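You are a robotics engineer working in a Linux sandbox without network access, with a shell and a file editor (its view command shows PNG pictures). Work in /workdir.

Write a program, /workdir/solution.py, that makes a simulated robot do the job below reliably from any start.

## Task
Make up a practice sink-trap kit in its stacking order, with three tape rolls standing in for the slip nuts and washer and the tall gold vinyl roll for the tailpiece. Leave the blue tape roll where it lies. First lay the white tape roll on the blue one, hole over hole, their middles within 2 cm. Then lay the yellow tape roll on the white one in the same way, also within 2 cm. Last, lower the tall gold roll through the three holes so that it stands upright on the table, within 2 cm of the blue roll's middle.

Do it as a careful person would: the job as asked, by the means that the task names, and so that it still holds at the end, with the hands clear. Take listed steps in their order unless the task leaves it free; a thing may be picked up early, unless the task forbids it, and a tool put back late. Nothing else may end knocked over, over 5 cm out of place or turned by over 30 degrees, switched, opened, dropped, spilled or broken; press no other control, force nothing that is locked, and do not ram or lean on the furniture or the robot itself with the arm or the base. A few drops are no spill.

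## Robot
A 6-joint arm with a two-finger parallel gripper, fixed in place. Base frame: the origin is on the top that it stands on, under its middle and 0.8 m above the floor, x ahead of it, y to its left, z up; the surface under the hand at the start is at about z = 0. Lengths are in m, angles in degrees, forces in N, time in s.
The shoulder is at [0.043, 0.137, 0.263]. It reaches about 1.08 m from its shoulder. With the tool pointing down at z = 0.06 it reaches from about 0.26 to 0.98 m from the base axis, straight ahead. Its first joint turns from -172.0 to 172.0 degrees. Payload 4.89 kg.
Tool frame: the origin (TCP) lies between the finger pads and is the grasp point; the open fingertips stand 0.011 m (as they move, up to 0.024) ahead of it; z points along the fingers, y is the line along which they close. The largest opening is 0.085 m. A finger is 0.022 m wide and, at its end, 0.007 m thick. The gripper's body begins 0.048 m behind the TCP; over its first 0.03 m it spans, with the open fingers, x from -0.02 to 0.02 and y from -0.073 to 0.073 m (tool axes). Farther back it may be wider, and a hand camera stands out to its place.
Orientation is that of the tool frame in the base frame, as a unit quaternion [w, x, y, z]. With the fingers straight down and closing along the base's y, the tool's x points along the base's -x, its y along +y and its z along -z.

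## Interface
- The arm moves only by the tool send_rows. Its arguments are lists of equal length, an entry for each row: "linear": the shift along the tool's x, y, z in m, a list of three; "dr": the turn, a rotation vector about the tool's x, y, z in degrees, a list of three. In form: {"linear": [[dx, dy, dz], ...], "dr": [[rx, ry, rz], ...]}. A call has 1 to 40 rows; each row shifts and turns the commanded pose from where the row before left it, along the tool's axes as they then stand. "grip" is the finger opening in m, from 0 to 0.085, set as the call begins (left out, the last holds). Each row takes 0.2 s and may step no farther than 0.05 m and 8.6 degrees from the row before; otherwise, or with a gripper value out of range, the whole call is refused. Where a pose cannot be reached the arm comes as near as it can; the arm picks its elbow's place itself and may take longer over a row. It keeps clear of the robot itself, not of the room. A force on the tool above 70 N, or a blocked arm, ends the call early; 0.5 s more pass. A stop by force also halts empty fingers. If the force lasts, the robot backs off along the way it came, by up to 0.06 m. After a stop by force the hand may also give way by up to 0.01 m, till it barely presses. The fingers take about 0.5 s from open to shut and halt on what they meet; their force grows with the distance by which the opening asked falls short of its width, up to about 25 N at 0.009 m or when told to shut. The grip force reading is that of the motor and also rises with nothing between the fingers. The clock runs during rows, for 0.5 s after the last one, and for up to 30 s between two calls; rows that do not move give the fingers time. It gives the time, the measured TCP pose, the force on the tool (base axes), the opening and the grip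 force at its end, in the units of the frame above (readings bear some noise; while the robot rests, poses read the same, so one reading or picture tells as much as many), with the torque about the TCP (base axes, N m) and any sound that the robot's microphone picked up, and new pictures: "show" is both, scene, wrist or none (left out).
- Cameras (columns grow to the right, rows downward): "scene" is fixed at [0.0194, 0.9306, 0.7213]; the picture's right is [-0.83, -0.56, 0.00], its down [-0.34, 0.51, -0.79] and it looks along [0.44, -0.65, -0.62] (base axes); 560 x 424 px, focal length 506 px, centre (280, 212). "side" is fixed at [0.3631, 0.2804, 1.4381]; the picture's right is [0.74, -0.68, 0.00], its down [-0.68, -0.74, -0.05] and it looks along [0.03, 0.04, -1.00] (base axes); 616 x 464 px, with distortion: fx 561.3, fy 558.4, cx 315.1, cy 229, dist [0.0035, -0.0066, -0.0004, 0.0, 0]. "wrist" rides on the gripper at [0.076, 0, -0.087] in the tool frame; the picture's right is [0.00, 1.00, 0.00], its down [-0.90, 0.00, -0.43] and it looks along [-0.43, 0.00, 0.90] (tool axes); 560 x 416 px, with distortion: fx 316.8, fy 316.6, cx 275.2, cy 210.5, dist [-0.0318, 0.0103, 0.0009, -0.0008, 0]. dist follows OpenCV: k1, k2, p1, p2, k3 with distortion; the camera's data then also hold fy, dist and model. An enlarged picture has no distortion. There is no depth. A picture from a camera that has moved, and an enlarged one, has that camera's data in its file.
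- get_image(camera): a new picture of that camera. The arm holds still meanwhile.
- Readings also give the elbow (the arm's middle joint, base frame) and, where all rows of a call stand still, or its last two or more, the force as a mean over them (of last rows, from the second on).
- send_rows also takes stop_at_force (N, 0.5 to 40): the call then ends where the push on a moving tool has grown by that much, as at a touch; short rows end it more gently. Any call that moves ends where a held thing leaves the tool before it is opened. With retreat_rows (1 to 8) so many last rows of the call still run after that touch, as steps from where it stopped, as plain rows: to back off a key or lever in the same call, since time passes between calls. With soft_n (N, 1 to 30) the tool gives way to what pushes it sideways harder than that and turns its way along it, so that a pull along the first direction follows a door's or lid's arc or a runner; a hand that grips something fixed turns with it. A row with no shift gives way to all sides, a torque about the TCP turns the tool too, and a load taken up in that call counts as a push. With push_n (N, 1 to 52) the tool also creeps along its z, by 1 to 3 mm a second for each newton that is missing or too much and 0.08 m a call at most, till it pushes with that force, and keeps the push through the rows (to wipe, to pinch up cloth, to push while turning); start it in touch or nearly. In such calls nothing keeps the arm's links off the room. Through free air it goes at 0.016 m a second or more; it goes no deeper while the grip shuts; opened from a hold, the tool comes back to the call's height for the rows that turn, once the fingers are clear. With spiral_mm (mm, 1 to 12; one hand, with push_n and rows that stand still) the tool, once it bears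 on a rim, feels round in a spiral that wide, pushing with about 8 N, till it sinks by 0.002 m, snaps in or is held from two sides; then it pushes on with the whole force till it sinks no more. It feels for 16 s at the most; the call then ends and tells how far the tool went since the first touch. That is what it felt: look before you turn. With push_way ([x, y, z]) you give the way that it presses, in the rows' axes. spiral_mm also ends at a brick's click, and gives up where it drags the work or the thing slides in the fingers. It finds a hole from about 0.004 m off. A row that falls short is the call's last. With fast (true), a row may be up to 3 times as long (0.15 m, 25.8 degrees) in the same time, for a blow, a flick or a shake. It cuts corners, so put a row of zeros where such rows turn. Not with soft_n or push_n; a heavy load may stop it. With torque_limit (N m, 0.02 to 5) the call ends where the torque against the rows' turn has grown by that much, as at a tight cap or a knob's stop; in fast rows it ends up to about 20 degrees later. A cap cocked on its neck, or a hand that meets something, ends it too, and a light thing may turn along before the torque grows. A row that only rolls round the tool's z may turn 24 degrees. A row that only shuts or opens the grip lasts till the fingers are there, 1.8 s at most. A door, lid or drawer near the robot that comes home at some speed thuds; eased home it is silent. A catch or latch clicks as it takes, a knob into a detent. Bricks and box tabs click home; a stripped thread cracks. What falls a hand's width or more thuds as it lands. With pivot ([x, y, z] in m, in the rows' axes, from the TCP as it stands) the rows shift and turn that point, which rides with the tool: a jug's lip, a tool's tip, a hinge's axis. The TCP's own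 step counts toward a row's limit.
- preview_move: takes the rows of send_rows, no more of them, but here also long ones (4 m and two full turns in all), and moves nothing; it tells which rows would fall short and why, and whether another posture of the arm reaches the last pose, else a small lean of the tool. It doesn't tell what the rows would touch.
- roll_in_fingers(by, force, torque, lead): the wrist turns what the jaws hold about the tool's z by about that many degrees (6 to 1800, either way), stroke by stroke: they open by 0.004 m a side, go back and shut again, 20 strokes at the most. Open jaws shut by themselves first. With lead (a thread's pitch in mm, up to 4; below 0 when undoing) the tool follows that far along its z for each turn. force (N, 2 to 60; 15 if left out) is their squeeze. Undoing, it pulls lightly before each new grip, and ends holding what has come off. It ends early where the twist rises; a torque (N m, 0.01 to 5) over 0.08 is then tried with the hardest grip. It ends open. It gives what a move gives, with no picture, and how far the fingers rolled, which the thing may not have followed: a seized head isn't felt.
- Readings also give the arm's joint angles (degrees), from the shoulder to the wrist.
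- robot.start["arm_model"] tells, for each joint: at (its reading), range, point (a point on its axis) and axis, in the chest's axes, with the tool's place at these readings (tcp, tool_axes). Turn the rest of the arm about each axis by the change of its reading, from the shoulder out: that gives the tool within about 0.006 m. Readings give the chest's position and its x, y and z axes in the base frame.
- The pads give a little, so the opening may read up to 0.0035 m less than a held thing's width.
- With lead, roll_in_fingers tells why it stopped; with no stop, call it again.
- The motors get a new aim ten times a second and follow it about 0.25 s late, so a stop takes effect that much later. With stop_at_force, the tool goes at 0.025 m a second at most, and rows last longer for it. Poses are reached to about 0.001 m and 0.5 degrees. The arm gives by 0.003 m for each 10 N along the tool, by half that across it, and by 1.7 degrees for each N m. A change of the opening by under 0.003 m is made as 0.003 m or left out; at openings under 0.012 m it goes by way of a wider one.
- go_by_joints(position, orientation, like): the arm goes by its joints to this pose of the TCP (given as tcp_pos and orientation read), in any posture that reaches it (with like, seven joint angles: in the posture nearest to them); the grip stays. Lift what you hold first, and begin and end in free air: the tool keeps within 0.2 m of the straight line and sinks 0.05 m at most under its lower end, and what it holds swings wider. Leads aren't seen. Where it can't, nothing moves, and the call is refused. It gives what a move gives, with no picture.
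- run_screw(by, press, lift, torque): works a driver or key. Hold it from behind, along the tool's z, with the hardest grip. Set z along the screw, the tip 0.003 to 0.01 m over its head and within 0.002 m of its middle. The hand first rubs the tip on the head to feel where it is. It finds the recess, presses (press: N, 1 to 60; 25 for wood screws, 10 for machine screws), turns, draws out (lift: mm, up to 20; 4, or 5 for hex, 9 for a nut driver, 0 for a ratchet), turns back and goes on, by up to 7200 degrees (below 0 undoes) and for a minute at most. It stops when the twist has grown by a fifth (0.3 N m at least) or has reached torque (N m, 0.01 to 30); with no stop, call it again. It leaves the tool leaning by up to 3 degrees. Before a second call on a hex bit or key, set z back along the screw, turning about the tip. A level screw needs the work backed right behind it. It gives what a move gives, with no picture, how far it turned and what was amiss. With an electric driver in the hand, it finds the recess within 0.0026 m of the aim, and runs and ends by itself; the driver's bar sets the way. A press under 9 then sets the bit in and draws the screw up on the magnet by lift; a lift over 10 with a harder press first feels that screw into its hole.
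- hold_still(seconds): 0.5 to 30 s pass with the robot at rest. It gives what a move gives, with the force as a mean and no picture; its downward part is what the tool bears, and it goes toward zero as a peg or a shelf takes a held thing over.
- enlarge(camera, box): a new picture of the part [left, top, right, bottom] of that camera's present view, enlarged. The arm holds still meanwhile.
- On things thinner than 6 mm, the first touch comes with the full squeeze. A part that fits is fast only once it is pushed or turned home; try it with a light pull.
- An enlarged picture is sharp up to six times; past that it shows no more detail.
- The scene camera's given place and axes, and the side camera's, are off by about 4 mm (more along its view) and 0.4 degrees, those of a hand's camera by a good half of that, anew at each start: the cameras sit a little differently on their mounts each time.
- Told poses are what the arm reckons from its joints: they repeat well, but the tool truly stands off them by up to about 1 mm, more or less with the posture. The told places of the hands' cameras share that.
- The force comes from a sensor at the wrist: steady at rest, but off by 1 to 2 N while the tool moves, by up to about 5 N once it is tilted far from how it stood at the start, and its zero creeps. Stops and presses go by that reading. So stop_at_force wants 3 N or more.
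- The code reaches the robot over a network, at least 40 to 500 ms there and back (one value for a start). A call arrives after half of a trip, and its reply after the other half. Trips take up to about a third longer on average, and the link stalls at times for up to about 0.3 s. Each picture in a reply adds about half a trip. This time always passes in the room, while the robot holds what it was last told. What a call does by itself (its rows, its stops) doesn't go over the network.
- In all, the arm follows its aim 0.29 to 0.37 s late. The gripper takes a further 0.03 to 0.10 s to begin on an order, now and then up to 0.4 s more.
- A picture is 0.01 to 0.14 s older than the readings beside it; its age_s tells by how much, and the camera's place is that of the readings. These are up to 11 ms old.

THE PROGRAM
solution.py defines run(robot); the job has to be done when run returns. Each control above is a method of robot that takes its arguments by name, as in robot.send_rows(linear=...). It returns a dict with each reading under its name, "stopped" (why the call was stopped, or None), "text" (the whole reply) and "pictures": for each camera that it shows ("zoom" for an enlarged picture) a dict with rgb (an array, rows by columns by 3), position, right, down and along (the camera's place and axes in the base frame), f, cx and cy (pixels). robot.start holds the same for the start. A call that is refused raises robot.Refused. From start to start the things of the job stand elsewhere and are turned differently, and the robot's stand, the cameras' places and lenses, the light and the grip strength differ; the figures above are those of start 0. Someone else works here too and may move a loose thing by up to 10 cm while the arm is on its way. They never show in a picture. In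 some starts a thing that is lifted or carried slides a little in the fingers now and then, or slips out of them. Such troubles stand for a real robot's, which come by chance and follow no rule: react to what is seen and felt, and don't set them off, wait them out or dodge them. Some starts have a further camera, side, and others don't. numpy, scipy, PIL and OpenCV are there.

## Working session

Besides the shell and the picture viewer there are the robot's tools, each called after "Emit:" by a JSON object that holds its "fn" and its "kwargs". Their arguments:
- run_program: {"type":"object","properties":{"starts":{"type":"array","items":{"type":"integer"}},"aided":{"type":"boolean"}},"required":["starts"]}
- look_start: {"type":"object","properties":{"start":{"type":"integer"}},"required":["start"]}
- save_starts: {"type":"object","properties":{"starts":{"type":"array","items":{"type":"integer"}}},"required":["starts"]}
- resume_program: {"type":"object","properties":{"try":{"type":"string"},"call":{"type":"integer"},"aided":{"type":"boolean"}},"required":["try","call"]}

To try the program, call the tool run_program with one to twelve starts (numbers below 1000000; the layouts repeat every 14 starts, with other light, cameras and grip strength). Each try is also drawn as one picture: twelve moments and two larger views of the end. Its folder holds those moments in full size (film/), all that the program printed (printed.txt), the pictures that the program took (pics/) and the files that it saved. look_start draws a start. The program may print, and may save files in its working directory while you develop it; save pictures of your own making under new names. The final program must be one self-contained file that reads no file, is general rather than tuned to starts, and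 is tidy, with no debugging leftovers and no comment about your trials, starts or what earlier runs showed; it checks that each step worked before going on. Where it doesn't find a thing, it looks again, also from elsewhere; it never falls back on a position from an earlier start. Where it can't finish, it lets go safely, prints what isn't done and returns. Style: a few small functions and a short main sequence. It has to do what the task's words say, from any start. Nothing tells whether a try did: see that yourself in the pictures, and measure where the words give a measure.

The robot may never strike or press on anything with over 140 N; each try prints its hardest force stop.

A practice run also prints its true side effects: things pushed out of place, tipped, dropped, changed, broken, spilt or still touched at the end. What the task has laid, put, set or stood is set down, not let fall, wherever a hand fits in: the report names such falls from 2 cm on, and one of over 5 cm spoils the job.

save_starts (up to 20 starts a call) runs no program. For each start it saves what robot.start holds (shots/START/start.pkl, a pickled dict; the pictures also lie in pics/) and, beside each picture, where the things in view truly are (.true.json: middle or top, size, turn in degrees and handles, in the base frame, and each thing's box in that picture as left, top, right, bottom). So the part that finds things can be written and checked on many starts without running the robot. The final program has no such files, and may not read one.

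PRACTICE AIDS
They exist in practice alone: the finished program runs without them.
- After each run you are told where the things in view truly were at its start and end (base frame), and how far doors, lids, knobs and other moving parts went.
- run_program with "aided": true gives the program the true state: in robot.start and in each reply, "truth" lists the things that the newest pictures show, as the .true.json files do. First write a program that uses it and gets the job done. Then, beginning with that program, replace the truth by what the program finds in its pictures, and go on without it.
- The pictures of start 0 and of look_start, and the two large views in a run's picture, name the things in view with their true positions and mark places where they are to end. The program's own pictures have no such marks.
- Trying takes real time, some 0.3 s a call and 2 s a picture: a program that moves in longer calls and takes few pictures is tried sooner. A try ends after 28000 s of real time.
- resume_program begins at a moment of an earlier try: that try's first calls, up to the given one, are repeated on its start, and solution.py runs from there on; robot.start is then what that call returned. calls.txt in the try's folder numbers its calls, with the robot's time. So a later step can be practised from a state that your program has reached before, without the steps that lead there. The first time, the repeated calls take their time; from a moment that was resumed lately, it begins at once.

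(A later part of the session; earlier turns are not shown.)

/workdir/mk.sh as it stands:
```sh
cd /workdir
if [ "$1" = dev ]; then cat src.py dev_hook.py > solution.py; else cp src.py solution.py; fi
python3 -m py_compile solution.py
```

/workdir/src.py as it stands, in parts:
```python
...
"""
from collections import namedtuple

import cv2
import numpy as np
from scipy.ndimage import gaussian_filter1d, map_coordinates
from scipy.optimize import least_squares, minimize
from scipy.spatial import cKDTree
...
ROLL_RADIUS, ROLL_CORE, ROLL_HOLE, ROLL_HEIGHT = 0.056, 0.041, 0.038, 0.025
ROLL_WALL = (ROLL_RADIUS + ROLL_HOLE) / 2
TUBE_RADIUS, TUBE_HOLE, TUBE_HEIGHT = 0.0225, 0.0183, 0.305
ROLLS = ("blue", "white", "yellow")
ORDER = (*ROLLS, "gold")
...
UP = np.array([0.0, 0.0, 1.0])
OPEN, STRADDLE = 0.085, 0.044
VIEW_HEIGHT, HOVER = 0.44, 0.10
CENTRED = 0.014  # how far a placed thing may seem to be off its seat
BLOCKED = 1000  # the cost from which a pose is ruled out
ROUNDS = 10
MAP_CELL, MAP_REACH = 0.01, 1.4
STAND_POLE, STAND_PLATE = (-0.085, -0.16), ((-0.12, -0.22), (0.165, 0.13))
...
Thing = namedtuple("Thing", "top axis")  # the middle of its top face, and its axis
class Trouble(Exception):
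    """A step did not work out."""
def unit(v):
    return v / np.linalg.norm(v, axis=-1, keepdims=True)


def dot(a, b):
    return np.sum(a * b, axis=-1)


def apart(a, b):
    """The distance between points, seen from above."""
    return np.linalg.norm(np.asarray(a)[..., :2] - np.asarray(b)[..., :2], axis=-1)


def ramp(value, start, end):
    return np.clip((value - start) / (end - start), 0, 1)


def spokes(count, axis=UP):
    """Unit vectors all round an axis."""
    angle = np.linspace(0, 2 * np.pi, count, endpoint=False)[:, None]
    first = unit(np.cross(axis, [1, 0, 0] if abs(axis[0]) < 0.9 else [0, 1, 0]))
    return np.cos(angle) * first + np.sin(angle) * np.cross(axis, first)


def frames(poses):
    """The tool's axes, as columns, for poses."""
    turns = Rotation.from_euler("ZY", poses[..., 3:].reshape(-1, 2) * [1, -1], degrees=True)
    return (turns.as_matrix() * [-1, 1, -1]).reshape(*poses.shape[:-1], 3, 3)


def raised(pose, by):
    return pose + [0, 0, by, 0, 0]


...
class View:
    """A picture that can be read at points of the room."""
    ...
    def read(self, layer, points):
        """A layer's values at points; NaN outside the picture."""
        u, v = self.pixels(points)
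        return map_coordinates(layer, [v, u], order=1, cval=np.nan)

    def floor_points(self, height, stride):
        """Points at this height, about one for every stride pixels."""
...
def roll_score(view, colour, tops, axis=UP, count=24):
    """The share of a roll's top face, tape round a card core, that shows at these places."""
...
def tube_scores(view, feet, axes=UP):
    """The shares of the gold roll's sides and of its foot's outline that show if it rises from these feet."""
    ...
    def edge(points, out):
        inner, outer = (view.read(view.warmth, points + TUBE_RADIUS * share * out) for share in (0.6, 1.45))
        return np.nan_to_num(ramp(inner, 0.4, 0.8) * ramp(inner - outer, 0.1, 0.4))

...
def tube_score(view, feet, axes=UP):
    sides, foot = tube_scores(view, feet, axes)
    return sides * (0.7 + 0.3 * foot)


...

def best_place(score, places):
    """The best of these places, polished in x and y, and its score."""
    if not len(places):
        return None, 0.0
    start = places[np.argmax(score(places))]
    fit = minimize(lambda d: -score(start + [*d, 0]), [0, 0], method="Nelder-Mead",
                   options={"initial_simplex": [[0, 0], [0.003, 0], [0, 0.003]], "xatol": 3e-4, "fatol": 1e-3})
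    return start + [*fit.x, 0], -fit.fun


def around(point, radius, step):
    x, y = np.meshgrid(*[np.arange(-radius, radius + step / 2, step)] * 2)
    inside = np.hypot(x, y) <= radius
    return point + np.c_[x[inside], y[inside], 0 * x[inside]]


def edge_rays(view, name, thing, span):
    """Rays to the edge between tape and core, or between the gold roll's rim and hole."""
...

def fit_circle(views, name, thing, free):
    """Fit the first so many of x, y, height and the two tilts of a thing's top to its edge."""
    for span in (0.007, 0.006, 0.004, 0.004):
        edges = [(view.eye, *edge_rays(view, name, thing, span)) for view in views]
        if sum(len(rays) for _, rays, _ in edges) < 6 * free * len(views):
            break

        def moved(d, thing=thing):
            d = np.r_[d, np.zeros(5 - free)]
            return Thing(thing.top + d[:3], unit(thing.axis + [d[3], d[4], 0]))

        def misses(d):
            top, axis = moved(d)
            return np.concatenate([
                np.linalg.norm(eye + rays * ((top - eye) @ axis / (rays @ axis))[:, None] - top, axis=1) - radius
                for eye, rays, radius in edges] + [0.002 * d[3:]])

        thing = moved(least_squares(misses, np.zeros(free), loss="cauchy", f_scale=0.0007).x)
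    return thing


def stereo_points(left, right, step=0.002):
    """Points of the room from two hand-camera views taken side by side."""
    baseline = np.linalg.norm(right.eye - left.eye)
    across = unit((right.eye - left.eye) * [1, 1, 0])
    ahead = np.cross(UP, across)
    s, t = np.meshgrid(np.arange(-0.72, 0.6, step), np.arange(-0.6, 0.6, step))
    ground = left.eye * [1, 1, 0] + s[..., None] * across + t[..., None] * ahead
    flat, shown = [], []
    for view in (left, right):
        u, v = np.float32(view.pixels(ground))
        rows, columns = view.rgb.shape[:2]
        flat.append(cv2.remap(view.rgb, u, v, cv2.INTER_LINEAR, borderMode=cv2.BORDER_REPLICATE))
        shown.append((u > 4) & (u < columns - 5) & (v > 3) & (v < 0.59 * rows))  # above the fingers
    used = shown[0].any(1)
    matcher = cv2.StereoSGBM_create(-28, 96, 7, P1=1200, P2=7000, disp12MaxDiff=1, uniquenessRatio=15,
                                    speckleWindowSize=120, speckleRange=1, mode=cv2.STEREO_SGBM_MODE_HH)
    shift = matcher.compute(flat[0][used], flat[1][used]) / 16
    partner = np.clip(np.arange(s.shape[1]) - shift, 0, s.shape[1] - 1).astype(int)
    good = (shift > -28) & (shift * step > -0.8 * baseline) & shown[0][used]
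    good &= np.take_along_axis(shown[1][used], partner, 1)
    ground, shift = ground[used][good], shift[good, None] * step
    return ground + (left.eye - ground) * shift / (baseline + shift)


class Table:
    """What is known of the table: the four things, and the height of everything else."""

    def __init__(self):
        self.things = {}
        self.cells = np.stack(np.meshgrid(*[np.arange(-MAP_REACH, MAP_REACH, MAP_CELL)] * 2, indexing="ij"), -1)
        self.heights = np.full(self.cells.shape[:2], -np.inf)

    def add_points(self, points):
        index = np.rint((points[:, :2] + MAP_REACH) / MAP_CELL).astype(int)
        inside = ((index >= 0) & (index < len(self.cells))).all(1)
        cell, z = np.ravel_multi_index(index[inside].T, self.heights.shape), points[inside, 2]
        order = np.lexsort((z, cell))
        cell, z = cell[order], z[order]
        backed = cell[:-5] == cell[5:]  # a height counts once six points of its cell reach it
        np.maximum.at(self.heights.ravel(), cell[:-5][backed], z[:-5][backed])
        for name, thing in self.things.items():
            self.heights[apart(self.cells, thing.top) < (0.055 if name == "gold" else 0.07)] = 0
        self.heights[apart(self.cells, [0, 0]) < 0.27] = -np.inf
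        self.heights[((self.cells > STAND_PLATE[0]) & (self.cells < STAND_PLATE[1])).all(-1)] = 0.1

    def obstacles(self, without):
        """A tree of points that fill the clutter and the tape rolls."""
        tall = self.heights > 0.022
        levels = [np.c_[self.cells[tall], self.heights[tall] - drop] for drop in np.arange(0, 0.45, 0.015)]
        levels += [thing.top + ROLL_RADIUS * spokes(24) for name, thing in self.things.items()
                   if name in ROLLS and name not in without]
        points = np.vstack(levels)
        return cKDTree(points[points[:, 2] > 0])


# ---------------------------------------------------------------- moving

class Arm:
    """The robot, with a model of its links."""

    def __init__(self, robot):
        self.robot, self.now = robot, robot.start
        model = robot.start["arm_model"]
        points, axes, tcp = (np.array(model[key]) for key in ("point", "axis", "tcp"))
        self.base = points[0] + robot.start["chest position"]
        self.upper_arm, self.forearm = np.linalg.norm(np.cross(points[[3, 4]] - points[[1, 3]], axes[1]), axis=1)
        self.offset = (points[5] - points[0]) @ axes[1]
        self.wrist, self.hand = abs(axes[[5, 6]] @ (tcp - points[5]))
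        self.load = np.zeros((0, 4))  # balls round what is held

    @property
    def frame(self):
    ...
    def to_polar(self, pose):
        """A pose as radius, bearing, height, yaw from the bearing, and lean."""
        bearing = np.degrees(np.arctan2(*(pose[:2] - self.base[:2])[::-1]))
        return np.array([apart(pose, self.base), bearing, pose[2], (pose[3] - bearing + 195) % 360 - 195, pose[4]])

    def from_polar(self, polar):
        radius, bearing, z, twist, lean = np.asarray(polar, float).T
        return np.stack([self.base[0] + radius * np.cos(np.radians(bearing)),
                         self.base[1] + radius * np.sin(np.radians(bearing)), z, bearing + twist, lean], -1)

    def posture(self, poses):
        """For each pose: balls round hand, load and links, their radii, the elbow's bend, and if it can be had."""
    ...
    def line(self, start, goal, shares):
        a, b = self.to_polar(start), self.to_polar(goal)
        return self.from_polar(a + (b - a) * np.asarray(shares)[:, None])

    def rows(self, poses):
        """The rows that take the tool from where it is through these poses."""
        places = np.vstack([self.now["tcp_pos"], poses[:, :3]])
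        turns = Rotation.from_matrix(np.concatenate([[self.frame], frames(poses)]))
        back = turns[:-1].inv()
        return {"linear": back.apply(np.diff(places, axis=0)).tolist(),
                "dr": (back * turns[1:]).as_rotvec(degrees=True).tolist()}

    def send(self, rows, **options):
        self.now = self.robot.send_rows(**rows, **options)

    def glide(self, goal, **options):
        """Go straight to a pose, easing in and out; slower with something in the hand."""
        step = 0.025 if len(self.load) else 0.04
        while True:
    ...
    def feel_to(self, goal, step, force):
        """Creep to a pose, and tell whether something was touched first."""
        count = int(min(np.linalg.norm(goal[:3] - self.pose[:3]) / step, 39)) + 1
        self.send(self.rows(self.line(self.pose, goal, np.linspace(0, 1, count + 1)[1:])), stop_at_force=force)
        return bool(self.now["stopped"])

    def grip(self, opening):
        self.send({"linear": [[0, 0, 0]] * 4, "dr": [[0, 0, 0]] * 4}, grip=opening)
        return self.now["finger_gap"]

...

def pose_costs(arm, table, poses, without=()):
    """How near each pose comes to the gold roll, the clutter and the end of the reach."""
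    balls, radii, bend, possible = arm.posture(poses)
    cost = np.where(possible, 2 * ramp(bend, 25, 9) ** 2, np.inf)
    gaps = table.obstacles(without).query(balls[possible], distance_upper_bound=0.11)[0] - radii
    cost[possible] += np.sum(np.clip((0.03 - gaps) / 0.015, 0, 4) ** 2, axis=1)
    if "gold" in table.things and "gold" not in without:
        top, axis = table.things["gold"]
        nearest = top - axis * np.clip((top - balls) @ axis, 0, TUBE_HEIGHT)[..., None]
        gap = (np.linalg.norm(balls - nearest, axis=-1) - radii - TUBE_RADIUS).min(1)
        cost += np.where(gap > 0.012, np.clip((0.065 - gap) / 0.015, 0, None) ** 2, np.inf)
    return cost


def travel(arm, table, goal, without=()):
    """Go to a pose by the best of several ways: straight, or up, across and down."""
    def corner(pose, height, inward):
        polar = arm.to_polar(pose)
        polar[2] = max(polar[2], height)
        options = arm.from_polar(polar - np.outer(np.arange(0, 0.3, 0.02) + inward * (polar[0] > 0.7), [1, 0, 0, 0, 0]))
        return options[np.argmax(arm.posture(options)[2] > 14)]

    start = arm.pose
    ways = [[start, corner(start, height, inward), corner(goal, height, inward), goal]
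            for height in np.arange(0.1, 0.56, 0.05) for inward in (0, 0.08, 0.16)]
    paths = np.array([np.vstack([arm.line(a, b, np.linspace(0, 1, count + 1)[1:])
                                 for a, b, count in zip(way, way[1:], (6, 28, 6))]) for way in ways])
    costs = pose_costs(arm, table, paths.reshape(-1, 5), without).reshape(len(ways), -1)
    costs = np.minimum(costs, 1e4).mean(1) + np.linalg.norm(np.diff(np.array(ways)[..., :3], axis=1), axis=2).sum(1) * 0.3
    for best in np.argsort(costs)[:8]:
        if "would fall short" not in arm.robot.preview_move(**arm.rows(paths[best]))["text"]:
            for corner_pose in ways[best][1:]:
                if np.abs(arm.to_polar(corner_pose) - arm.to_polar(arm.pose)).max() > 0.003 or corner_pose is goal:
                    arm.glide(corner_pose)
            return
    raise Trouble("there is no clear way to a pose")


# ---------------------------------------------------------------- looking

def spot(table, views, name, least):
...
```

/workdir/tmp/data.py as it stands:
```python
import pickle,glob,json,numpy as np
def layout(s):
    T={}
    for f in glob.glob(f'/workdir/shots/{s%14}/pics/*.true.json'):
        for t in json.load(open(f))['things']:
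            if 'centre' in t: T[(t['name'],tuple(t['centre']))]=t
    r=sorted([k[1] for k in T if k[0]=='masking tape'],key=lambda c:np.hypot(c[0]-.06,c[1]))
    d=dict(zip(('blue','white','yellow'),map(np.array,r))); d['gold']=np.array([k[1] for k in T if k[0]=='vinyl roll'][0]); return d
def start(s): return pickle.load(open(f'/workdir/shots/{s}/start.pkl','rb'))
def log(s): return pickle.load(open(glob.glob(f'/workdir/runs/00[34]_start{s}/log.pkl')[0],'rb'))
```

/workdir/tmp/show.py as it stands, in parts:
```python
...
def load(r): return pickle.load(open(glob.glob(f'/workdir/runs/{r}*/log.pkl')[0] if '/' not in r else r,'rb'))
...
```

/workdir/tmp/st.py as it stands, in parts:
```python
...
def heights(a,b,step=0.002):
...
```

```bash
cd /workdir && python3 - <<'E'
s=open('src.py').read()
def between(a,b,new):
    global s
    i=s.index(a); j=s.index(b,i) if b else len(s)
    s=s[:i]+new+s[j:]
def rep(a,b):
    global s
    assert s.count(a)==1,(a,s.count(a)); s=s.replace(a,b)

rep('''def ramp(value''','''def off_segment(points, start, end):
    """The distance of points from the line between start and end."""
    way = end - start
    share = np.clip((points - start) @ way / (way @ way + 1e-9), 0, 1)
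    return np.linalg.norm(points - start - share[..., None] * way, axis=-1)


def ramp(value''')

between('class Table:','# ---------------------------------------------------------------- moving','''class Table:
    """What is known of the table: the four things, and the height of everything else."""

    def __init__(self):
        self.things = {}
        self.laid = set()  # what the hand has set down on its seat
        self.watched = None  # the gold roll's foot as the scene camera has it
        self.cells = np.stack(np.meshgrid(*[np.arange(-MAP_REACH, MAP_REACH, MAP_CELL)] * 2, indexing="ij"), -1)
        self.heights = np.full(self.cells.shape[:2], -np.inf)

    def add_points(self, points):
        index = np.rint((points[:, :2] + MAP_REACH) / MAP_CELL).astype(int)
        inside = ((index >= 0) & (index < len(self.cells))).all(1)
        cell, z = np.ravel_multi_index(index[inside].T, self.heights.shape), points[inside, 2]
        order = np.lexsort((z, cell))
        cell, z = cell[order], z[order]
        backed = cell[:-5] == cell[5:]  # a height counts once six points of its cell reach it
        np.maximum.at(self.heights.ravel(), cell[:-5][backed], z[:-5][backed])
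        self.heights[apart(self.cells, [0, 0]) < 0.27] = -np.inf
        self.heights[((self.cells > STAND_PLATE[0]) & (self.cells < STAND_PLATE[1])).all(-1)] = 0.1

    def distance(self, name, points):
        """How far points are from a thing's outline, seen from above."""
        top, axis = self.things[name]
        length, radius = (TUBE_HEIGHT, TUBE_RADIUS) if name == "gold" else (0, ROLL_RADIUS)
        return off_segment(points[..., :2], top[:2], (top - length * axis)[:2]) - radius

    def obstacles(self, without):
        """A tree of points that fill the clutter and the tape rolls."""
        for name in self.things:
            self.heights[self.distance(name, self.cells) < (0.033 if name == "gold" else 0.015)] = 0
        tall = self.heights > 0.022
        levels = [np.c_[self.cells[tall], self.heights[tall] - drop] for drop in np.arange(0, 0.45, 0.015)]
        levels += [thing.top + ROLL_RADIUS * spokes(24, thing.axis) for name, thing in self.things.items()
                   if name in ROLLS and name not in without]
        points = np.vstack([*levels, -UP])
        return cKDTree(points[(points[:, 2] > 0) | (points[:, 2] == -1)])

    def seat(self, name):
        """Where a thing's top is to be in the finished kit."""
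        under = ORDER[:ORDER.index(name)]
        middle = np.mean([self.things[other].top[:2] for other in under], axis=0)
        return np.r_[middle, TUBE_HEIGHT if name == "gold" else (len(under) + 1) * ROLL_HEIGHT]

    def seated(self, name):
        if name not in self.laid or not set(ORDER[:ORDER.index(name)]) <= self.laid | {"blue"}:
            return False
        top, axis = self.things[name]
        return np.linalg.norm(top - self.seat(name)) < CENTRED and axis[2] == 1


''')

rep('''        self.now = self.robot.send_rows(**rows, **options)
''','''        self.now = self.robot.send_rows(**rows, **options)
        if len(self.load) and self.now["finger_gap"] < 0.008:
            self.load = self.load[:0]
            raise Trouble("the roll slipped out of the fingers")
''')

between('def pose_costs',None,'''def pose_costs(arm, table, poses, without=()):
    """How near each pose comes to the gold roll, the clutter and the end of the reach."""
    balls, radii, bend, possible = arm.posture(poses)
    cost = np.where(possible, 2 * ramp(bend, 25, 9) ** 2, 10 * BLOCKED)
    gaps = table.obstacles(without).query(balls[possible], distance_upper_bound=0.11)[0] - radii
    cost[possible] += np.sum(np.clip((0.03 - gaps) / 0.015, 0, 4) ** 2, axis=1)
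    if "gold" in table.things and "gold" not in without:
        top, axis = table.things["gold"]
        gap = (off_segment(balls, top, top - TUBE_HEIGHT * axis) - radii - TUBE_RADIUS).min(1)
        cost += np.clip((0.065 - gap) / 0.015, 0, None) ** 2 + BLOCKED * np.clip((0.02 - gap) / 0.015, 0, None) ** 2
    return cost


def plan_way(arm, table, goal, dice):
    """The corners of a clear way to a pose: straight if that will do, else the best of many detours."""
    def rate(ways):
        poses = arm.from_polar(np.linspace(ways[:, :-1], ways[:, 1:], 15, axis=2).reshape(-1, 5)).reshape(len(ways), -1, 5)
        steps = np.linalg.norm(np.diff(poses, axis=1) * [1, 1, 1, 0.002, 0.003], axis=2)
        costs = pose_costs(arm, table, poses.reshape(-1, 5)).reshape(len(ways), -1)
        return costs, np.sum((costs[:, 1:] + 2) * steps, axis=1)

    ends = np.array([arm.to_polar(arm.pose), arm.to_polar(goal)])
    costs = rate(np.linspace(*ends, 4)[None])[0][0]
    if costs.max() <= min(max(costs[0], costs[-1]) + 0.5, BLOCKED):
        return [goal]
    shares = np.c_[np.zeros(150), dice.uniform([0, 0.5], [0.5, 1], (150, 2)), np.ones(150)]
    ways = ends[0] + shares[..., None] * (ends[1] - ends[0])
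    ways[:, 1:3, 2] += dice.uniform(0, 0.35, (150, 1))
    for spread in (1, 1, 0.6, 0.3):
        ways[1:, 1:3] += spread * dice.normal(size=ways[1:, 1:3].shape) * [0.06, 5, 0.05, 12, 0]
        ways[..., 2] = np.clip(ways[..., 2], ends[:, 2].min(), 0.56)
        costs, totals = rate(ways)
        ways = np.repeat(ways[[totals.argmin()]], 60, axis=0)
    return list(arm.from_polar(ways[0, 1:])) if costs[totals.argmin(), 3:].max() < BLOCKED else []


def travel(arm, table, goal):
    """Go to a pose by a clear way that the arm can follow."""
    dice = np.random.default_rng(0)
    for _ in range(3):
        corners = plan_way(arm, table, goal, dice)
        legs = [arm.line(a, b, np.linspace(0, 1, 14)[1:]) for a, b in zip([arm.pose, *corners], corners)]
        if legs and "would fall short" not in arm.robot.preview_move(**arm.rows(np.vstack(legs)))["text"]:
            for corner in corners:
                arm.glide(corner)
            return
    raise Trouble("there is no clear way for the arm")


# ---------------------------------------------------------------- looking

def spot(table, views, name, least):
    """Search whole views for a thing on the table; tell whether it was found."""
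    found = []
    for view in views:
        if name == "gold":
            foot, score = best_place(lambda feet: tube_score(view, feet), view.floor_points(0, 3))
            found.append((score, foot + TUBE_HEIGHT * UP))
        else:
            top, score = best_place(lambda tops: roll_score(view, name, tops), view.floor_points(ROLL_HEIGHT, 2))
            found.append((score, top))
    score, top = max(found, key=lambda pair: pair[0])
    if score >= least:
        table.things[name] = Thing(top, UP)
    return score >= least


def measure(table, view, name, close=True):
    """Find a thing near its last place; a close view also gives a tape roll's height and tilt."""
    known = table.things[name]
    score = rim_score if name == "gold" else lambda view, tops: roll_score(view, name, tops, known.axis)
    top, best = best_place(lambda tops: score(view, tops), around(known.top, 0.13, 0.0025))
    if best < 0.4:
        return False
    thing = Thing(top, known.axis)
    if close and name != "gold":
        thing = fit_circle(view, name, thing, 5)
        height = ROLL_HEIGHT + max((other.top[2] for lower, other in table.things.items()
                                    if lower in ROLLS[:ROLLS.index(name)] and apart(other.top, top) < 0.05), default=0)
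        if thing.axis[2] > np.cos(np.radians(7)) and abs(thing.top[2] - height) < 0.017:
            thing = Thing(view.eye + (thing.top - view.eye) * (height - view.eye[2]) / (thing.top[2] - view.eye[2]), UP)
            thing.top[2] = height
    table.things[name] = fit_circle(view, name, thing, 2)
    return True


def look_down(arm, table, radius, bearing):
    """Map the heights round a place from a pair of views, and give one of them."""
    stand = np.clip(radius - 0.06, 0.47, 0.74)
    lean = np.clip(np.degrees(np.arctan2(radius - stand, VIEW_HEIGHT)) - 6, -22, 20)
    pose = arm.from_polar([stand, bearing, VIEW_HEIGHT, 0, lean])
    shift = np.r_[0.032 * frames(pose)[:, 1], 0, 0]
    travel(arm, table, pose - shift)
    left = arm.view()
    arm.glide(pose + shift)
    right = arm.view()
    table.add_points(stereo_points(left, right))
    return right


def locate(arm, table, name):
    """Look at a thing's last place from above; tell whether it is there or near."""
    view = look_down(arm, table, *arm.to_polar(np.r_[table.things[name].top, 0, 0])[:2])
    return measure(table, view, name, close=False) or (
        name != "gold" and spot(table, [view], name, 0.5) and measure(table, view, name, close=False))


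def survey(arm, table):
    """Find the four things, from further places if need be, and map the heights round them."""
    fixed = [arm.view(camera) for camera in arm.robot.start["pictures"] if camera != "wrist"]
    for name in ORDER:
        spot(table, fixed, name, 0.4)
    places = [arm.robot.start["tcp_pos"]] + [thing.top for thing in table.things.values()]
    bearings = [arm.to_polar(np.r_[place, 0, 0])[1] for place in places]
    middle, right = np.median(bearings), min(bearings[1:] or bearings)
    if not np.isfinite(table.heights).any():
        arm.glide(raised(arm.pose, VIEW_HEIGHT - arm.pose[2]))
        for station in ((0.33, middle), (0.36, right - 25), (0.62, right - 15)):
            look_down(arm, table, *station)
    for name in reversed(ORDER):
        covered = name in table.things and any(
            apart(table.things[upper].top, table.things[name].top) < 0.07 for upper in ROLLS[ORDER.index(name) + 1:])
        if name in table.things and locate(arm, table, name) or covered:
            continue
        for radius, turn in product((0.62, 0.9, 0.36), (0, 30, -30)):
            if spot(table, [look_down(arm, table, radius, middle + turn)], name, 0.5) and locate(arm, table, name):
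                break
        else:
            raise Trouble(f"the {name} roll is not to be found")
    table.watched = None
    watch_tube(arm, table)


def watch_tube(arm, table):
    """Follow the standing gold roll with the scene camera; tell whether it has been moved."""
    if "gold" not in table.things:
        return False
    view, (top, axis) = arm.view("scene"), table.things["gold"]
    old = top - TUBE_HEIGHT * UP if table.watched is None else table.watched
    new, score = best_place(lambda feet: tube_score(view, feet), around(old, 0.13, 0.005))
    moved = score > 0.5 and apart(new, old) > 0.02 and score > tube_score(view, old) + 0.15 and table.watched is not None
    if moved:
        table.things["gold"] = Thing(top + new - old, axis)
    if moved or table.watched is None and score > 0.5:
        table.watched = new
    return moved


def hang(arm, view):
    """By how many degrees of lean the held gold roll hangs off the vertical."""
    tips = np.arange(-25, 25, 0.1)
    down = frames(np.c_[np.tile(arm.pose[:4], (len(tips), 1)), tips])[..., 2]
    sides, foot = tube_scores(view, arm.pose[:3] + (TUBE_HEIGHT - TUBE_GRIP) * down, -down)
    if (sides * foot).max() < 0.3:
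        raise Trouble("the gold roll's foot is not to be seen")
    return np.median(tips[sides * foot > 0.8 * (sides * foot).max()])


# ---------------------------------------------------------------- handling

YAWS, LEANS, SIDES = np.arange(-180, 180, 6), np.arange(-44, 45, 4), (-1, 1)
GRASPS = np.stack(np.meshgrid(YAWS, LEANS, SIDES, indexing="ij"), -1).astype(float)


def grasp_poses(name, thing, grasps):
    """Poses for grasps (yaw, lean against the thing's axis, side): on a tape roll's wall, or round the gold roll."""
    yaw, lean, side = np.atleast_2d(grasps).T
    sin, cos = np.sin(np.radians(lean)), np.cos(np.radians(lean))
    forward = thing.axis[0] * np.cos(np.radians(yaw)) + thing.axis[1] * np.sin(np.radians(yaw))
    poses = np.c_[np.tile(thing.top, (len(yaw), 1)), yaw, np.degrees(np.arctan2(-forward, thing.axis[2]))]
    if name == "gold":
        reach = np.outer(TUBE_GRIP + 0.01 * abs(sin), UP)
    else:
        reach = np.c_[0.012 * sin, ROLL_WALL * side, ROLL_HEIGHT - 0.003 - 0.023 * cos - 0.011 * abs(sin)]
    return poses + np.c_[dot(frames(poses), reach[:, None]), 0 * lean, lean]


def grasp_costs(arm, table, name, thing, grasps):
    """How awkward grasps are; the pads have to lie along the thing's axis."""
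    poses = grasp_poses(name, thing, grasps.reshape(-1, 3))
    twist = (poses[:, 3] - arm.to_polar(np.r_[thing.top, 0, 0])[1] + 195) % 360 - 180
    near = [other for other, (top, _) in table.things.items() if other == name or apart(top, thing.top) < 0.03]
    cost = pose_costs(arm, table, poses, near) + BLOCKED * ~arm.posture(raised(poses, HOVER))[3]
    cost += (poses[:, 4] / 28) ** 2 + (twist / 250) ** 2 + (frames(poses)[..., 1] @ thing.axis / 0.04) ** 2
    return cost.reshape(grasps.shape[:-1])


def choose_grasp(arm, table, name, goal):
    """The grasp that suits both the thing's place and its goal, or None."""
    cost = grasp_costs(arm, table, name, table.things[name], GRASPS)
    cost += grasp_costs(arm, table, name, Thing(goal, UP), GRASPS).min(0)
    return GRASPS[np.unravel_index(cost.argmin(), cost.shape)] if cost.min() < BLOCKED / 3 else None


def turn_grasp(arm, table, name, goal):
    """Choose the yaw at which the held thing is best set down; give the pose for that."""
    grasps = np.array([[yaw, *arm.grasp[1:]] for yaw in YAWS])
    arm.grasp = grasps[grasp_costs(arm, table, name, Thing(goal, UP), grasps).argmin()]
    return grasp_poses(name, Thing(goal, UP), arm.grasp)[0]


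def release(arm):
    arm.load = arm.load[:0]
    arm.grip(min(arm.now["finger_gap"] + 0.026, OPEN))
    arm.glide(raised(arm.pose, HOVER))
    arm.grip(OPEN)


def pick(arm, table, name, goal):
    """Take a thing, with a grasp that will do at its goal too, and lift it."""
    for _ in range(5):
        seen, grasp = table.things[name], choose_grasp(arm, table, name, goal)
        if grasp is None:
            raise Trouble(f"there is no clear grasp on the {name} roll")
        travel(arm, table, raised(grasp_poses(name, seen, grasp)[0], HOVER))
        if not measure(table, arm.view(), name):
            raise Trouble(f"the {name} roll is no longer there")
        thing = table.things[name]
        if apart(seen.top, thing.top) < 0.015 and seen.axis @ thing.axis > 0.995 and (
                name == "gold" or not watch_tube(arm, table)):
            break
    else:
        raise Trouble(f"the {name} roll does not stay put")
    pose = grasp_poses(name, thing, grasp)[0]
    opening, width = (OPEN, 2 * TUBE_RADIUS) if name == "gold" else (STRADDLE, ROLL_RADIUS - ROLL_HOLE)
    arm.glide(raised(pose, 0.05), grip=opening)
    arm.feel_to(pose, 0.004, 5)
    if arm.pose[2] - pose[2] > 0.008 or abs(arm.grip(0) - width) > 0.008:
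        release(arm)
        raise Trouble(f"the fingers did not shut on the {name} roll")
    if name == "gold":
        balls, radius = np.linspace(thing.top, thing.top - (TUBE_HEIGHT - 0.02) * thing.axis, 10), 0.025
    else:
        balls, radius = thing.top - 0.0125 * thing.axis + 0.045 * spokes(12, thing.axis), 0.015
    arm.load = np.c_[(balls - pose[:3]) @ frames(pose), np.full(len(balls), radius)]
    arm.held, arm.grasp = name, grasp
    table.laid.discard(name)
    del table.things[name]
    arm.glide(raised(pose, HOVER))


def set_down(arm, table, goal, slack=0.022):
    """Lower the held thing and let it go if it comes to stand within the slack above its goal; tell whether it did."""
    pose = grasp_poses(arm.held, Thing(goal, UP), arm.grasp)[0]
    hover = raised(pose, 0.115 if arm.held == "gold" else 0.07)
    travel(arm, table, hover)
    touched = arm.feel_to(raised(pose, 0.006), 0.003, 4) or arm.feel_to(raised(pose, -0.008), 0.001, 3)
    if not touched or arm.pose[2] - pose[2] > slack:
        arm.glide(hover)
        return False
    table.things[arm.held] = Thing(goal, UP)
    release(arm)
    return True


def peek(arm, table, top):
    """Take a view of a tape roll's top past the held thing."""
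    axes = frames(np.r_[top, arm.grasp[:2]])
    if arm.held == "gold":
        shifts = [side * 0.085 * axes[:, 1] + (TUBE_HEIGHT + rise) * UP for rise in (0.03, 0.07) for side in SIDES]
    else:
        shifts = [-axes @ [x, 0.03 * arm.grasp[2], z] for z in (0.15, 0.19, 0.23) for x in (0.04, 0.01, 0.07)]
    poses = np.c_[top + shifts, np.tile(arm.grasp[:2], (len(shifts), 1))]
    travel(arm, table, poses[np.argmin(pose_costs(arm, table, poses) + 0.2 * np.arange(len(poses)))])
    return arm.view()


def assemble(arm, table, name):
    """Bring a thing to its seat and check that it sits there."""
    base = ORDER[ORDER.index(name) - 1]
    pick(arm, table, name, table.seat(name))
    for _ in range(4):
        seen = table.things[base]
        turn_grasp(arm, table, name, table.seat(name))
        view = peek(arm, table, seen.top)
        if not measure(table, view, base) or base != "blue" and not table.seated(base):
            raise Trouble(f"the {base} roll is no longer in its place")
        if name == "gold":
            arm.grasp[1] -= hang(arm, view)
        moved = watch_tube(arm, table) or apart(seen.top, table.things[base].top) > 0.015
        if not moved and set_down(arm, table, table.seat(name)):
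            table.laid.add(name)
            break
    if not (name in table.laid and measure(table, arm.view(), name) and table.seated(name)):
        raise Trouble(f"the {name} roll did not come to its seat")


def free_places(arm, table, name):
    """Tops for a thing on bare table, the nearest that are out of the others' way first."""
    bare = minimum_filter(abs(table.heights) < 0.014, size=15)[::3, ::3]
    places = table.cells[::3, ::3][bare]
    cost = apart(places, arm.pose) + 10 * (abs(apart(places, arm.base) - 0.65) > 0.2)
    for other in set(table.things) - {name}:
        cost += 10 * (table.distance(other, places) < 0.11)
        cost -= 3 * np.minimum(off_segment(places, arm.base[:2], table.things[other].top[:2]), 0.22)
    return [np.r_[place, TUBE_HEIGHT if name == "gold" else ROLL_HEIGHT] for place in places[np.argsort(cost)]]


def put_aside(arm, table):
    """Set the held thing down on bare table."""
    for goal in free_places(arm, table, arm.held)[:12:4]:
        turn_grasp(arm, table, arm.held, goal)
        if set_down(arm, table, goal, slack=0.04):
            return
    raise Trouble(f"there is no free place for the {arm.held} roll")


def clear_way(arm, table, name):
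    """Move later things aside that lie on this one or its seat, or that bar every grasp."""
    for other in reversed(ORDER[ORDER.index(name) + 1:]):
        crowding = table.distance(other, np.array([table.seat(name), table.things[name].top])).min() < ROLL_RADIUS
        if crowding or other == "gold" and choose_grasp(arm, table, name, table.seat(name)) is None:
            places = free_places(arm, table, other)
            if not places:
                raise Trouble(f"there is no free place for the {other} roll")
            pick(arm, table, other, places[0])
            put_aside(arm, table)


def run(robot):
    arm, table = Arm(robot), Table()
    for attempt in range(ROUNDS + 1):
        try:
            if len(arm.load):
                put_aside(arm, table)
            arm.grip(OPEN)
            if attempt == ROUNDS:
                break
            survey(arm, table)
            for name in ORDER[1:]:
                if not table.seated(name):
                    clear_way(arm, table, name)
                    assemble(arm, table, name)
            arm.glide(raised(arm.pose, 0.05))
            print("Done: the kit is made up.")
            return
        except (Trouble, robot.Refused) as trouble:
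            print("Trouble:", trouble)
    print("Not done:", ", ".join(f"the {name} roll is not in place" for name in ORDER[1:] if name not in table.laid))
''')
rep('''from collections import namedtuple
''','''from collections import namedtuple
from itertools import product
''')
rep('gaussian_filter1d, map_coordinates','gaussian_filter1d, map_coordinates, minimum_filter')
rep('''OPEN, STRADDLE = 0.085, 0.044
''','''OPEN, STRADDLE = 0.085, 0.044
TUBE_GRIP = 0.02  # how far below its top the gold roll is held
''')
rep('''        self.load = np.zeros((0, 4))  # balls round what is held
''','''        self.load = np.zeros((0, 4))  # balls round what is held
        self.held = self.grasp = None
''')
between('def fit_circle','def stereo_points','''def fit_circle(view, name, thing, free):
    """Fit the first so many of x, y, height and the two tilts of a thing's top to its edge."""
    def moved(d):
        d = np.r_[d, np.zeros(5 - free)]
        return Thing(thing.top + d[:3], unit(thing.axis + [d[3], d[4], 0]))

    def misses(d):
        top, axis = moved(d)
        hits = view.eye + rays * ((top - view.eye) @ axis / (rays @ axis))[:, None]
        return np.r_[np.linalg.norm(hits - top, axis=1) - radius, 0.002 * d[3:]]

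    for span in (0.007, 0.006, 0.004, 0.004):
        rays, radius = edge_rays(view, name, thing, span)
        if len(rays) >= 6 * free:
            thing = moved(least_squares(misses, np.zeros(free), loss="cauchy", f_scale=0.0007).x)
    return thing


''')
rep('''    if not len(places):
        return None, 0.0
''','''    if not len(places):
        return np.zeros(3), 0.0
''')
rep('''        points = np.vstack([*levels, -UP])
        return cKDTree(points[(points[:, 2] > 0) | (points[:, 2] == -1)])
''','''        points = np.vstack(levels)
        return cKDTree(points[points[:, 2] > 0])
''')
open('src.py','w').write(s)
E
cat > tmp/t5.py <<'E'
import pickle,sys,glob,time,numpy as np
sys.path[:0]=['/workdir','/workdir/tmp']
from src import *
import data
for r in sorted(glob.glob('runs/00[67]_*')):
    D=pickle.load(open(r+'/log.pkl','rb')); L=D['log']; s=int(r.split('start')[1]); lay=data.layout(s)
    class Rb: start=L[0]['out']
    arm=Arm(Rb); T=Table(); out=[]
    for cam,p in data.start(s)['pictures'].items():
        v=View(p); f,sc=best_place(lambda x:tube_score(v,x),v.floor_points(0,3)); out.append('%s %.2f e%.0f'%(cam,sc,1000*apart(f,lay['gold'])))
    P=[e for e in L if e['call']=='get_image' and e['stack'][0]=='place' and e['kw']['camera']=='wrist' and 'gold' not in e['things']]
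    for e in P:
        arm.now=e['out']; out.append('hang %.1f'%hang(arm,View(e['pics']['wrist'])))
    print(s,out)
E
python3 tmp/t5.py
```

```text
Traceback (most recent call last):
  File "/workdir/tmp/t5.py", line 13, in <module>
    arm.now=e['out']; out.append('hang %.1f'%hang(arm,View(e['pics']['wrist'])))
                                             ~~~~^^^^^^^^^^^^^^^^^^^^^^^^^^^^^^
  File "/workdir/src.py", line 563, in hang
    down = frames(np.c_[np.tile(arm.pose[:4], (len(tips), 1)), tips])[..., 2]
                                ^^^^^^^^
  File "/workdir/src.py", line 318, in pose
    x, y, z = self.frame.T
              ^^^^^^^^^^
  File "/workdir/src.py", line 314, in frame
    return Rotation.from_quat(np.roll(self.now["orientation"], -1)).as_matrix()
                                      ~~~~~~~~^^^^^^^^^^^^^^^
KeyError: 'orientation'
```

```bash
cd /workdir && wc -l src.py && sed -i "s/arm.now=e\['out'\]/arm.now=[x for x in L[:[id(y) for y in L].index(id(e))] if x['call']=='send_rows'][-1]['out']/" tmp/t5.py && python3 tmp/t5.py
```

```text
750 src.pyTraceback (most recent call last):
  File "/workdir/tmp/t5.py", line 13, in <module>
    arm.now=[x for x in L[:[id(y) for y in L].index(id(e))] if x['call']=='send_rows'][-1]['out']; out.append('hang %.1f'%hang(arm,View(e['pics']['wrist'])))
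                                                                                                                          ~~~~^^^^^^^^^^^^^^^^^^^^^^^^^^^^^^
  File "/workdir/src.py", line 566, in hang
    raise Trouble("the gold roll's foot is not to be seen")
src.Trouble: the gold roll's foot is not to be seen
```

```bash
cd /workdir && cat > tmp/t5.py <<'E'
import pickle,sys,glob,time,numpy as np
sys.path[:0]=['/workdir','/workdir/tmp']
from src import *
import data
for r in sorted(glob.glob('runs/00[67]_*')):
    D=pickle.load(open(r+'/log.pkl','rb')); L=D['log']; s=int(r.split('start')[1]); lay=data.layout(s)
    class Rb: start=L[0]['out']
    arm=Arm(Rb); T=Table(); out=[]
    for cam,p in data.start(s)['pictures'].items():
        v=View(p); f,sc=best_place(lambda x:tube_score(v,x),v.floor_points(0,3)); out.append('%s %.2f e%.0f'%(cam,sc,1000*apart(f,lay['gold'])))
    for i,e in enumerate(L):
      if e['call']=='get_image' and e['stack'][0]=='place' and e['kw']['camera']=='wrist' and 'gold' not in e['things']:
        arm.now=L[i-1]['out']; view=View(e['pics']['wrist'])
        tips = np.arange(-25, 25, 0.1)
        down = frames(np.c_[np.tile(arm.pose[:4], (len(tips), 1)), tips])[..., 2]
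        sides, foot = tube_scores(view, arm.pose[:3] + (TUBE_HEIGHT - .015) * down, -down)
        out.append('sides %.2f foot %.2f at %.1f'%(sides[250],foot.max(),tips[foot.argmax()]))
        sp=arm.pose[:3]+np.outer(np.linspace(.05,.29,7),-UP); out.append(view.read(view.warmth,sp).round(1).tolist())
    print(s,out)
E
python3 tmp/t5.py
```

```text
0 ['scene 1.00 e18', 'wrist 0.12 e254', 'side 0.29 e2', 'sides 0.39 foot 1.00 at -8.5', [1.0, 0.800000011920929, 0.699999988079071, 0.6000000238418579, 0.6000000238418579, 0.6000000238418579, 0.699999988079071]]
1 ['scene 1.00 e5', 'wrist 0.75 e3', 'side 0.17 e512', 'sides 0.38 foot 1.00 at -8.6', [0.8999999761581421, 0.800000011920929, 0.699999988079071, 0.699999988079071, 0.6000000238418579, 0.6000000238418579, 0.6000000238418579]]
10 ['scene 0.92 e15', 'wrist 0.08 e479', 'side 0.42 e84']
11 ['scene 0.98 e23', 'wrist 0.58 e2', 'side 0.17 e391', 'sides 0.41 foot 1.00 at -8.7', [1.0, 0.800000011920929, 0.699999988079071, 0.699999988079071, 0.699999988079071, 0.699999988079071, 0.699999988079071]]
12 ['scene 0.75 e32', 'wrist 0.49 e2', 'side 0.18 e40', 'sides 0.28 foot 1.00 at -8.6', [1.0, 0.800000011920929, 0.699999988079071, 0.6000000238418579, 0.5, 0.5, 0.5]]
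13 ['scene 1.00 e19', 'wrist 0.65 e18', 'side 0.17 e321']
2 ['scene 1.00 e16', 'wrist 0.50 e2', 'side 0.16 e490']
3 ['scene 0.97 e4', 'wrist 0.92 e3', 'side 0.17 e288', 'sides 0.38 foot 1.00 at -8.9', [1.0, 0.800000011920929, 0.699999988079071, 0.6000000238418579, 0.6000000238418579, 0.6000000238418579, 0.699999988079071]]
4 ['scene 0.94 e7', 'wrist 0.67 e2', 'side 0.22 e28', 'sides 0.44 foot 1.00 at -8.7', [1.0, 0.8999999761581421, 0.800000011920929, 0.800000011920929, 0.699999988079071, 0.699999988079071, 0.699999988079071]]
5 ['scene 0.95 e23', 'wrist 0.17 e16', 'side 0.17 e301']
6 ['scene 1.00 e14', 'wrist 0.42 e6', 'side 0.21 e428', 'sides 0.47 foot 1.00 at -8.7', [1.0, 0.8999999761581421, 0.800000011920929, 0.699999988079071, 0.699999988079071, 0.699999988079071, 0.699999988079071]]
7 ['scene 1.00 e7', 'wrist 0.54 e83', 'side 0.17 e237', 'sides 0.39 foot 1.00 at -8.7', [1.0, 0.800000011920929, 0.699999988079071, 0.6000000238418579, 0.699999988079071, 0.699999988079071, 0.6000000238418579]]
8 ['scene 1.00 e36', 'wrist 0.25 e4', 'side 0.12 e470']
9 ['scene 0.96 e38', 'wrist 0.75 e11', 'side 0.18 e390', 'sides 0.46 foot 1.00 at -9.3', [1.0, 0.800000011920929, 0.699999988079071, 0.699999988079071, 0.6000000238418579, 0.6000000238418579, 0.699999988079071]]
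```

```bash
cd /workdir && python3 - <<'E'
s=open('src.py').read()
def between(a,b,new):
    global s
    i=s.index(a); j=s.index(b,i) if b else len(s)
    s=s[:i]+new+s[j:]
def rep(a,b):
    global s
    assert s.count(a)==1,(a,s.count(a)); s=s.replace(a,b)
between('def best_place','def around','''def best_place(score, places):
    """The middle of the best patch of these places, and its score."""
    if not len(places):
        return np.zeros(3), 0.0
    scores = score(places)
    patch = (scores >= 0.95 * scores.max()) & (apart(places, places[scores.argmax()]) < 0.04)
    return places[patch].mean(0), scores.max()


''')
rep('least_squares, minimize','least_squares')
rep('ramp(inner, 0.4, 0.8) * ramp(inner - outer, 0.1, 0.4)','ramp(inner, 0.3, 0.6) * ramp(inner - outer, 0.1, 0.35)')
rep('''    if (sides * foot).max() < 0.3:
        raise Trouble("the gold roll's foot is not to be seen")
    return np.median(tips[sides * foot > 0.8 * (sides * foot).max()])
''','''    score = sides * foot
    if score.max() < 0.2:
        raise Trouble("the gold roll's foot is not to be seen")
    return np.median(tips[score > 0.8 * score.max()])
''')
open('src.py','w').write(s)
E
cat > tmp/t6.py <<'E'
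import pickle,sys,glob,time,numpy as np
sys.path[:0]=['/workdir','/workdir/tmp']
from src import *
import data
for s in range(20):
    lay=data.layout(s); P=data.start(s)['pictures']; out=[]
    for cam in('scene','side'):
      if cam in P:
        v=View(P[cam])
        for n in ORDER:
            T=Table(); spot(T,[v],n,0); t=T.things[n].top
            sc=best_place(lambda x:tube_score(v,x),v.floor_points(0,3))[1] if n=='gold' else best_place(lambda x:roll_score(v,n,x),v.floor_points(.025,2))[1]
            out.append('%s %.2f e%3.0f'%(n[0],sc,1000*apart(t,lay[n])))
        out.append('|')
    print('%2d'%s,*out)
E
python3 tmp/t6.py; sh mk.sh dev
```

```text
 0 b 1.00 e 16 w 0.98 e 14 y 1.00 e 14 g 1.00 e 28 | b 0.67 e  3 w 0.88 e  3 y 1.00 e  5 g 0.42 e  3 |
 1 b 0.99 e  2 w 0.89 e  4 y 1.00 e  5 g 1.00 e 26 | b 1.00 e  5 w 0.89 e  3 y 1.00 e  4 g 0.17 e 22 |
 2 b 1.00 e 10 w 1.00 e  8 y 1.00 e  9 g 0.96 e 20 | b 1.00 e  9 w 1.00 e 10 y 1.00 e 10 g 0.22 e 34 |
 3 b 1.00 e  6 w 0.98 e  6 y 1.00 e  6 g 1.00 e  5 | b 0.96 e  6 w 0.97 e  5 y 1.00 e  6 g 0.17 e304 |
 4 b 0.85 e  5 w 0.88 e  1 y 1.00 e  1 g 0.96 e 13 | b 1.00 e  3 w 0.98 e  3 y 1.00 e  2 g 0.27 e 25 |
 5 b 1.00 e  2 w 0.98 e  3 y 1.00 e  3 g 0.98 e 16 | b 0.88 e  5 w 1.00 e  4 y 1.00 e  5 g 0.29 e 32 |
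 6 b 0.97 e 10 w 0.91 e 11 y 0.84 e  6 g 1.00 e  4 | b 1.00 e  8 w 0.94 e  9 y 1.00 e  8 g 0.45 e  9 |
 7 b 1.00 e  8 w 0.95 e  4 y 1.00 e  7 g 1.00 e 10 | b 1.00 e  1 w 1.00 e  2 y 1.00 e  2 g 0.18 e236 |
 8 b 1.00 e 27 w 0.81 e 21 y 1.00 e 16 g 1.00 e 46 | b 1.00 e  4 w 0.94 e  5 y 1.00 e  3 g 0.25 e 35 |
 9 b 0.96 e 21 w 0.72 e 15 y 0.84 e 18 g 1.00 e 30 | b 1.00 e  5 w 1.00 e  7 y 1.00 e  5 g 0.28 e 29 |
10 b 1.00 e  4 w 0.99 e  4 y 1.00 e  6 g 0.94 e  8 | b 0.59 e  2 w 0.95 e  3 y 1.00 e  2 g 0.64 e 10 |
11 b 1.00 e  3 w 0.85 e  2 y 1.00 e  5 g 0.95 e 11 | b 1.00 e  2 w 1.00 e  3 y 1.00 e  2 g 0.25 e 21 |
12 b 1.00 e 14 w 0.91 e 14 y 1.00 e 16 g 0.79 e 33 | b 0.48 e  6 w 0.84 e  6 y 1.00 e  6 g 0.25 e 26 |
13 b 1.00 e  3 w 0.84 e  3 y 0.83 e  4 g 0.95 e 19 | b 1.00 e  1 w 0.96 e  2 y 1.00 e  2 g 0.23 e 32 |
14 b 1.00 e  8 w 0.88 e 12 y 1.00 e  8 g 0.99 e  2 | b 1.00 e  0 w 0.97 e  2 y 1.00 e  2 g 0.25 e 14 |
15 b 1.00 e  4 w 0.86 e  4 y 1.00 e  4 g 1.00 e 29 | b 1.00 e  9 w 0.79 e  7 y 1.00 e  9 g 0.14 e 14 |
16 b 1.00 e  4 w 0.71 e  6 y 0.41 e 19 g 1.00 e 12 | b 0.88 e  5 w 0.97 e  4 y 1.00 e  6 g 0.27 e  6 |
17 b 0.99 e 20 w 0.91 e 20 y 0.74 e 18 g 0.97 e  8 | b 1.00 e  4 w 1.00 e  2 y 1.00 e  2 g 0.17 e288 |
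18 b 0.75 e  8 w 0.91 e  4 y 1.00 e  4 g 1.00 e 24 | b 1.00 e  1 w 1.00 e  2 y 1.00 e  3 g 0.13 e318 |
19 b 1.00 e  3 w 0.76 e  4 y 0.76 e  6 g 1.00 e  4 | b 1.00 e  7 w 0.85 e  6 y 1.00 e  9 g 0.20 e 26 |
```

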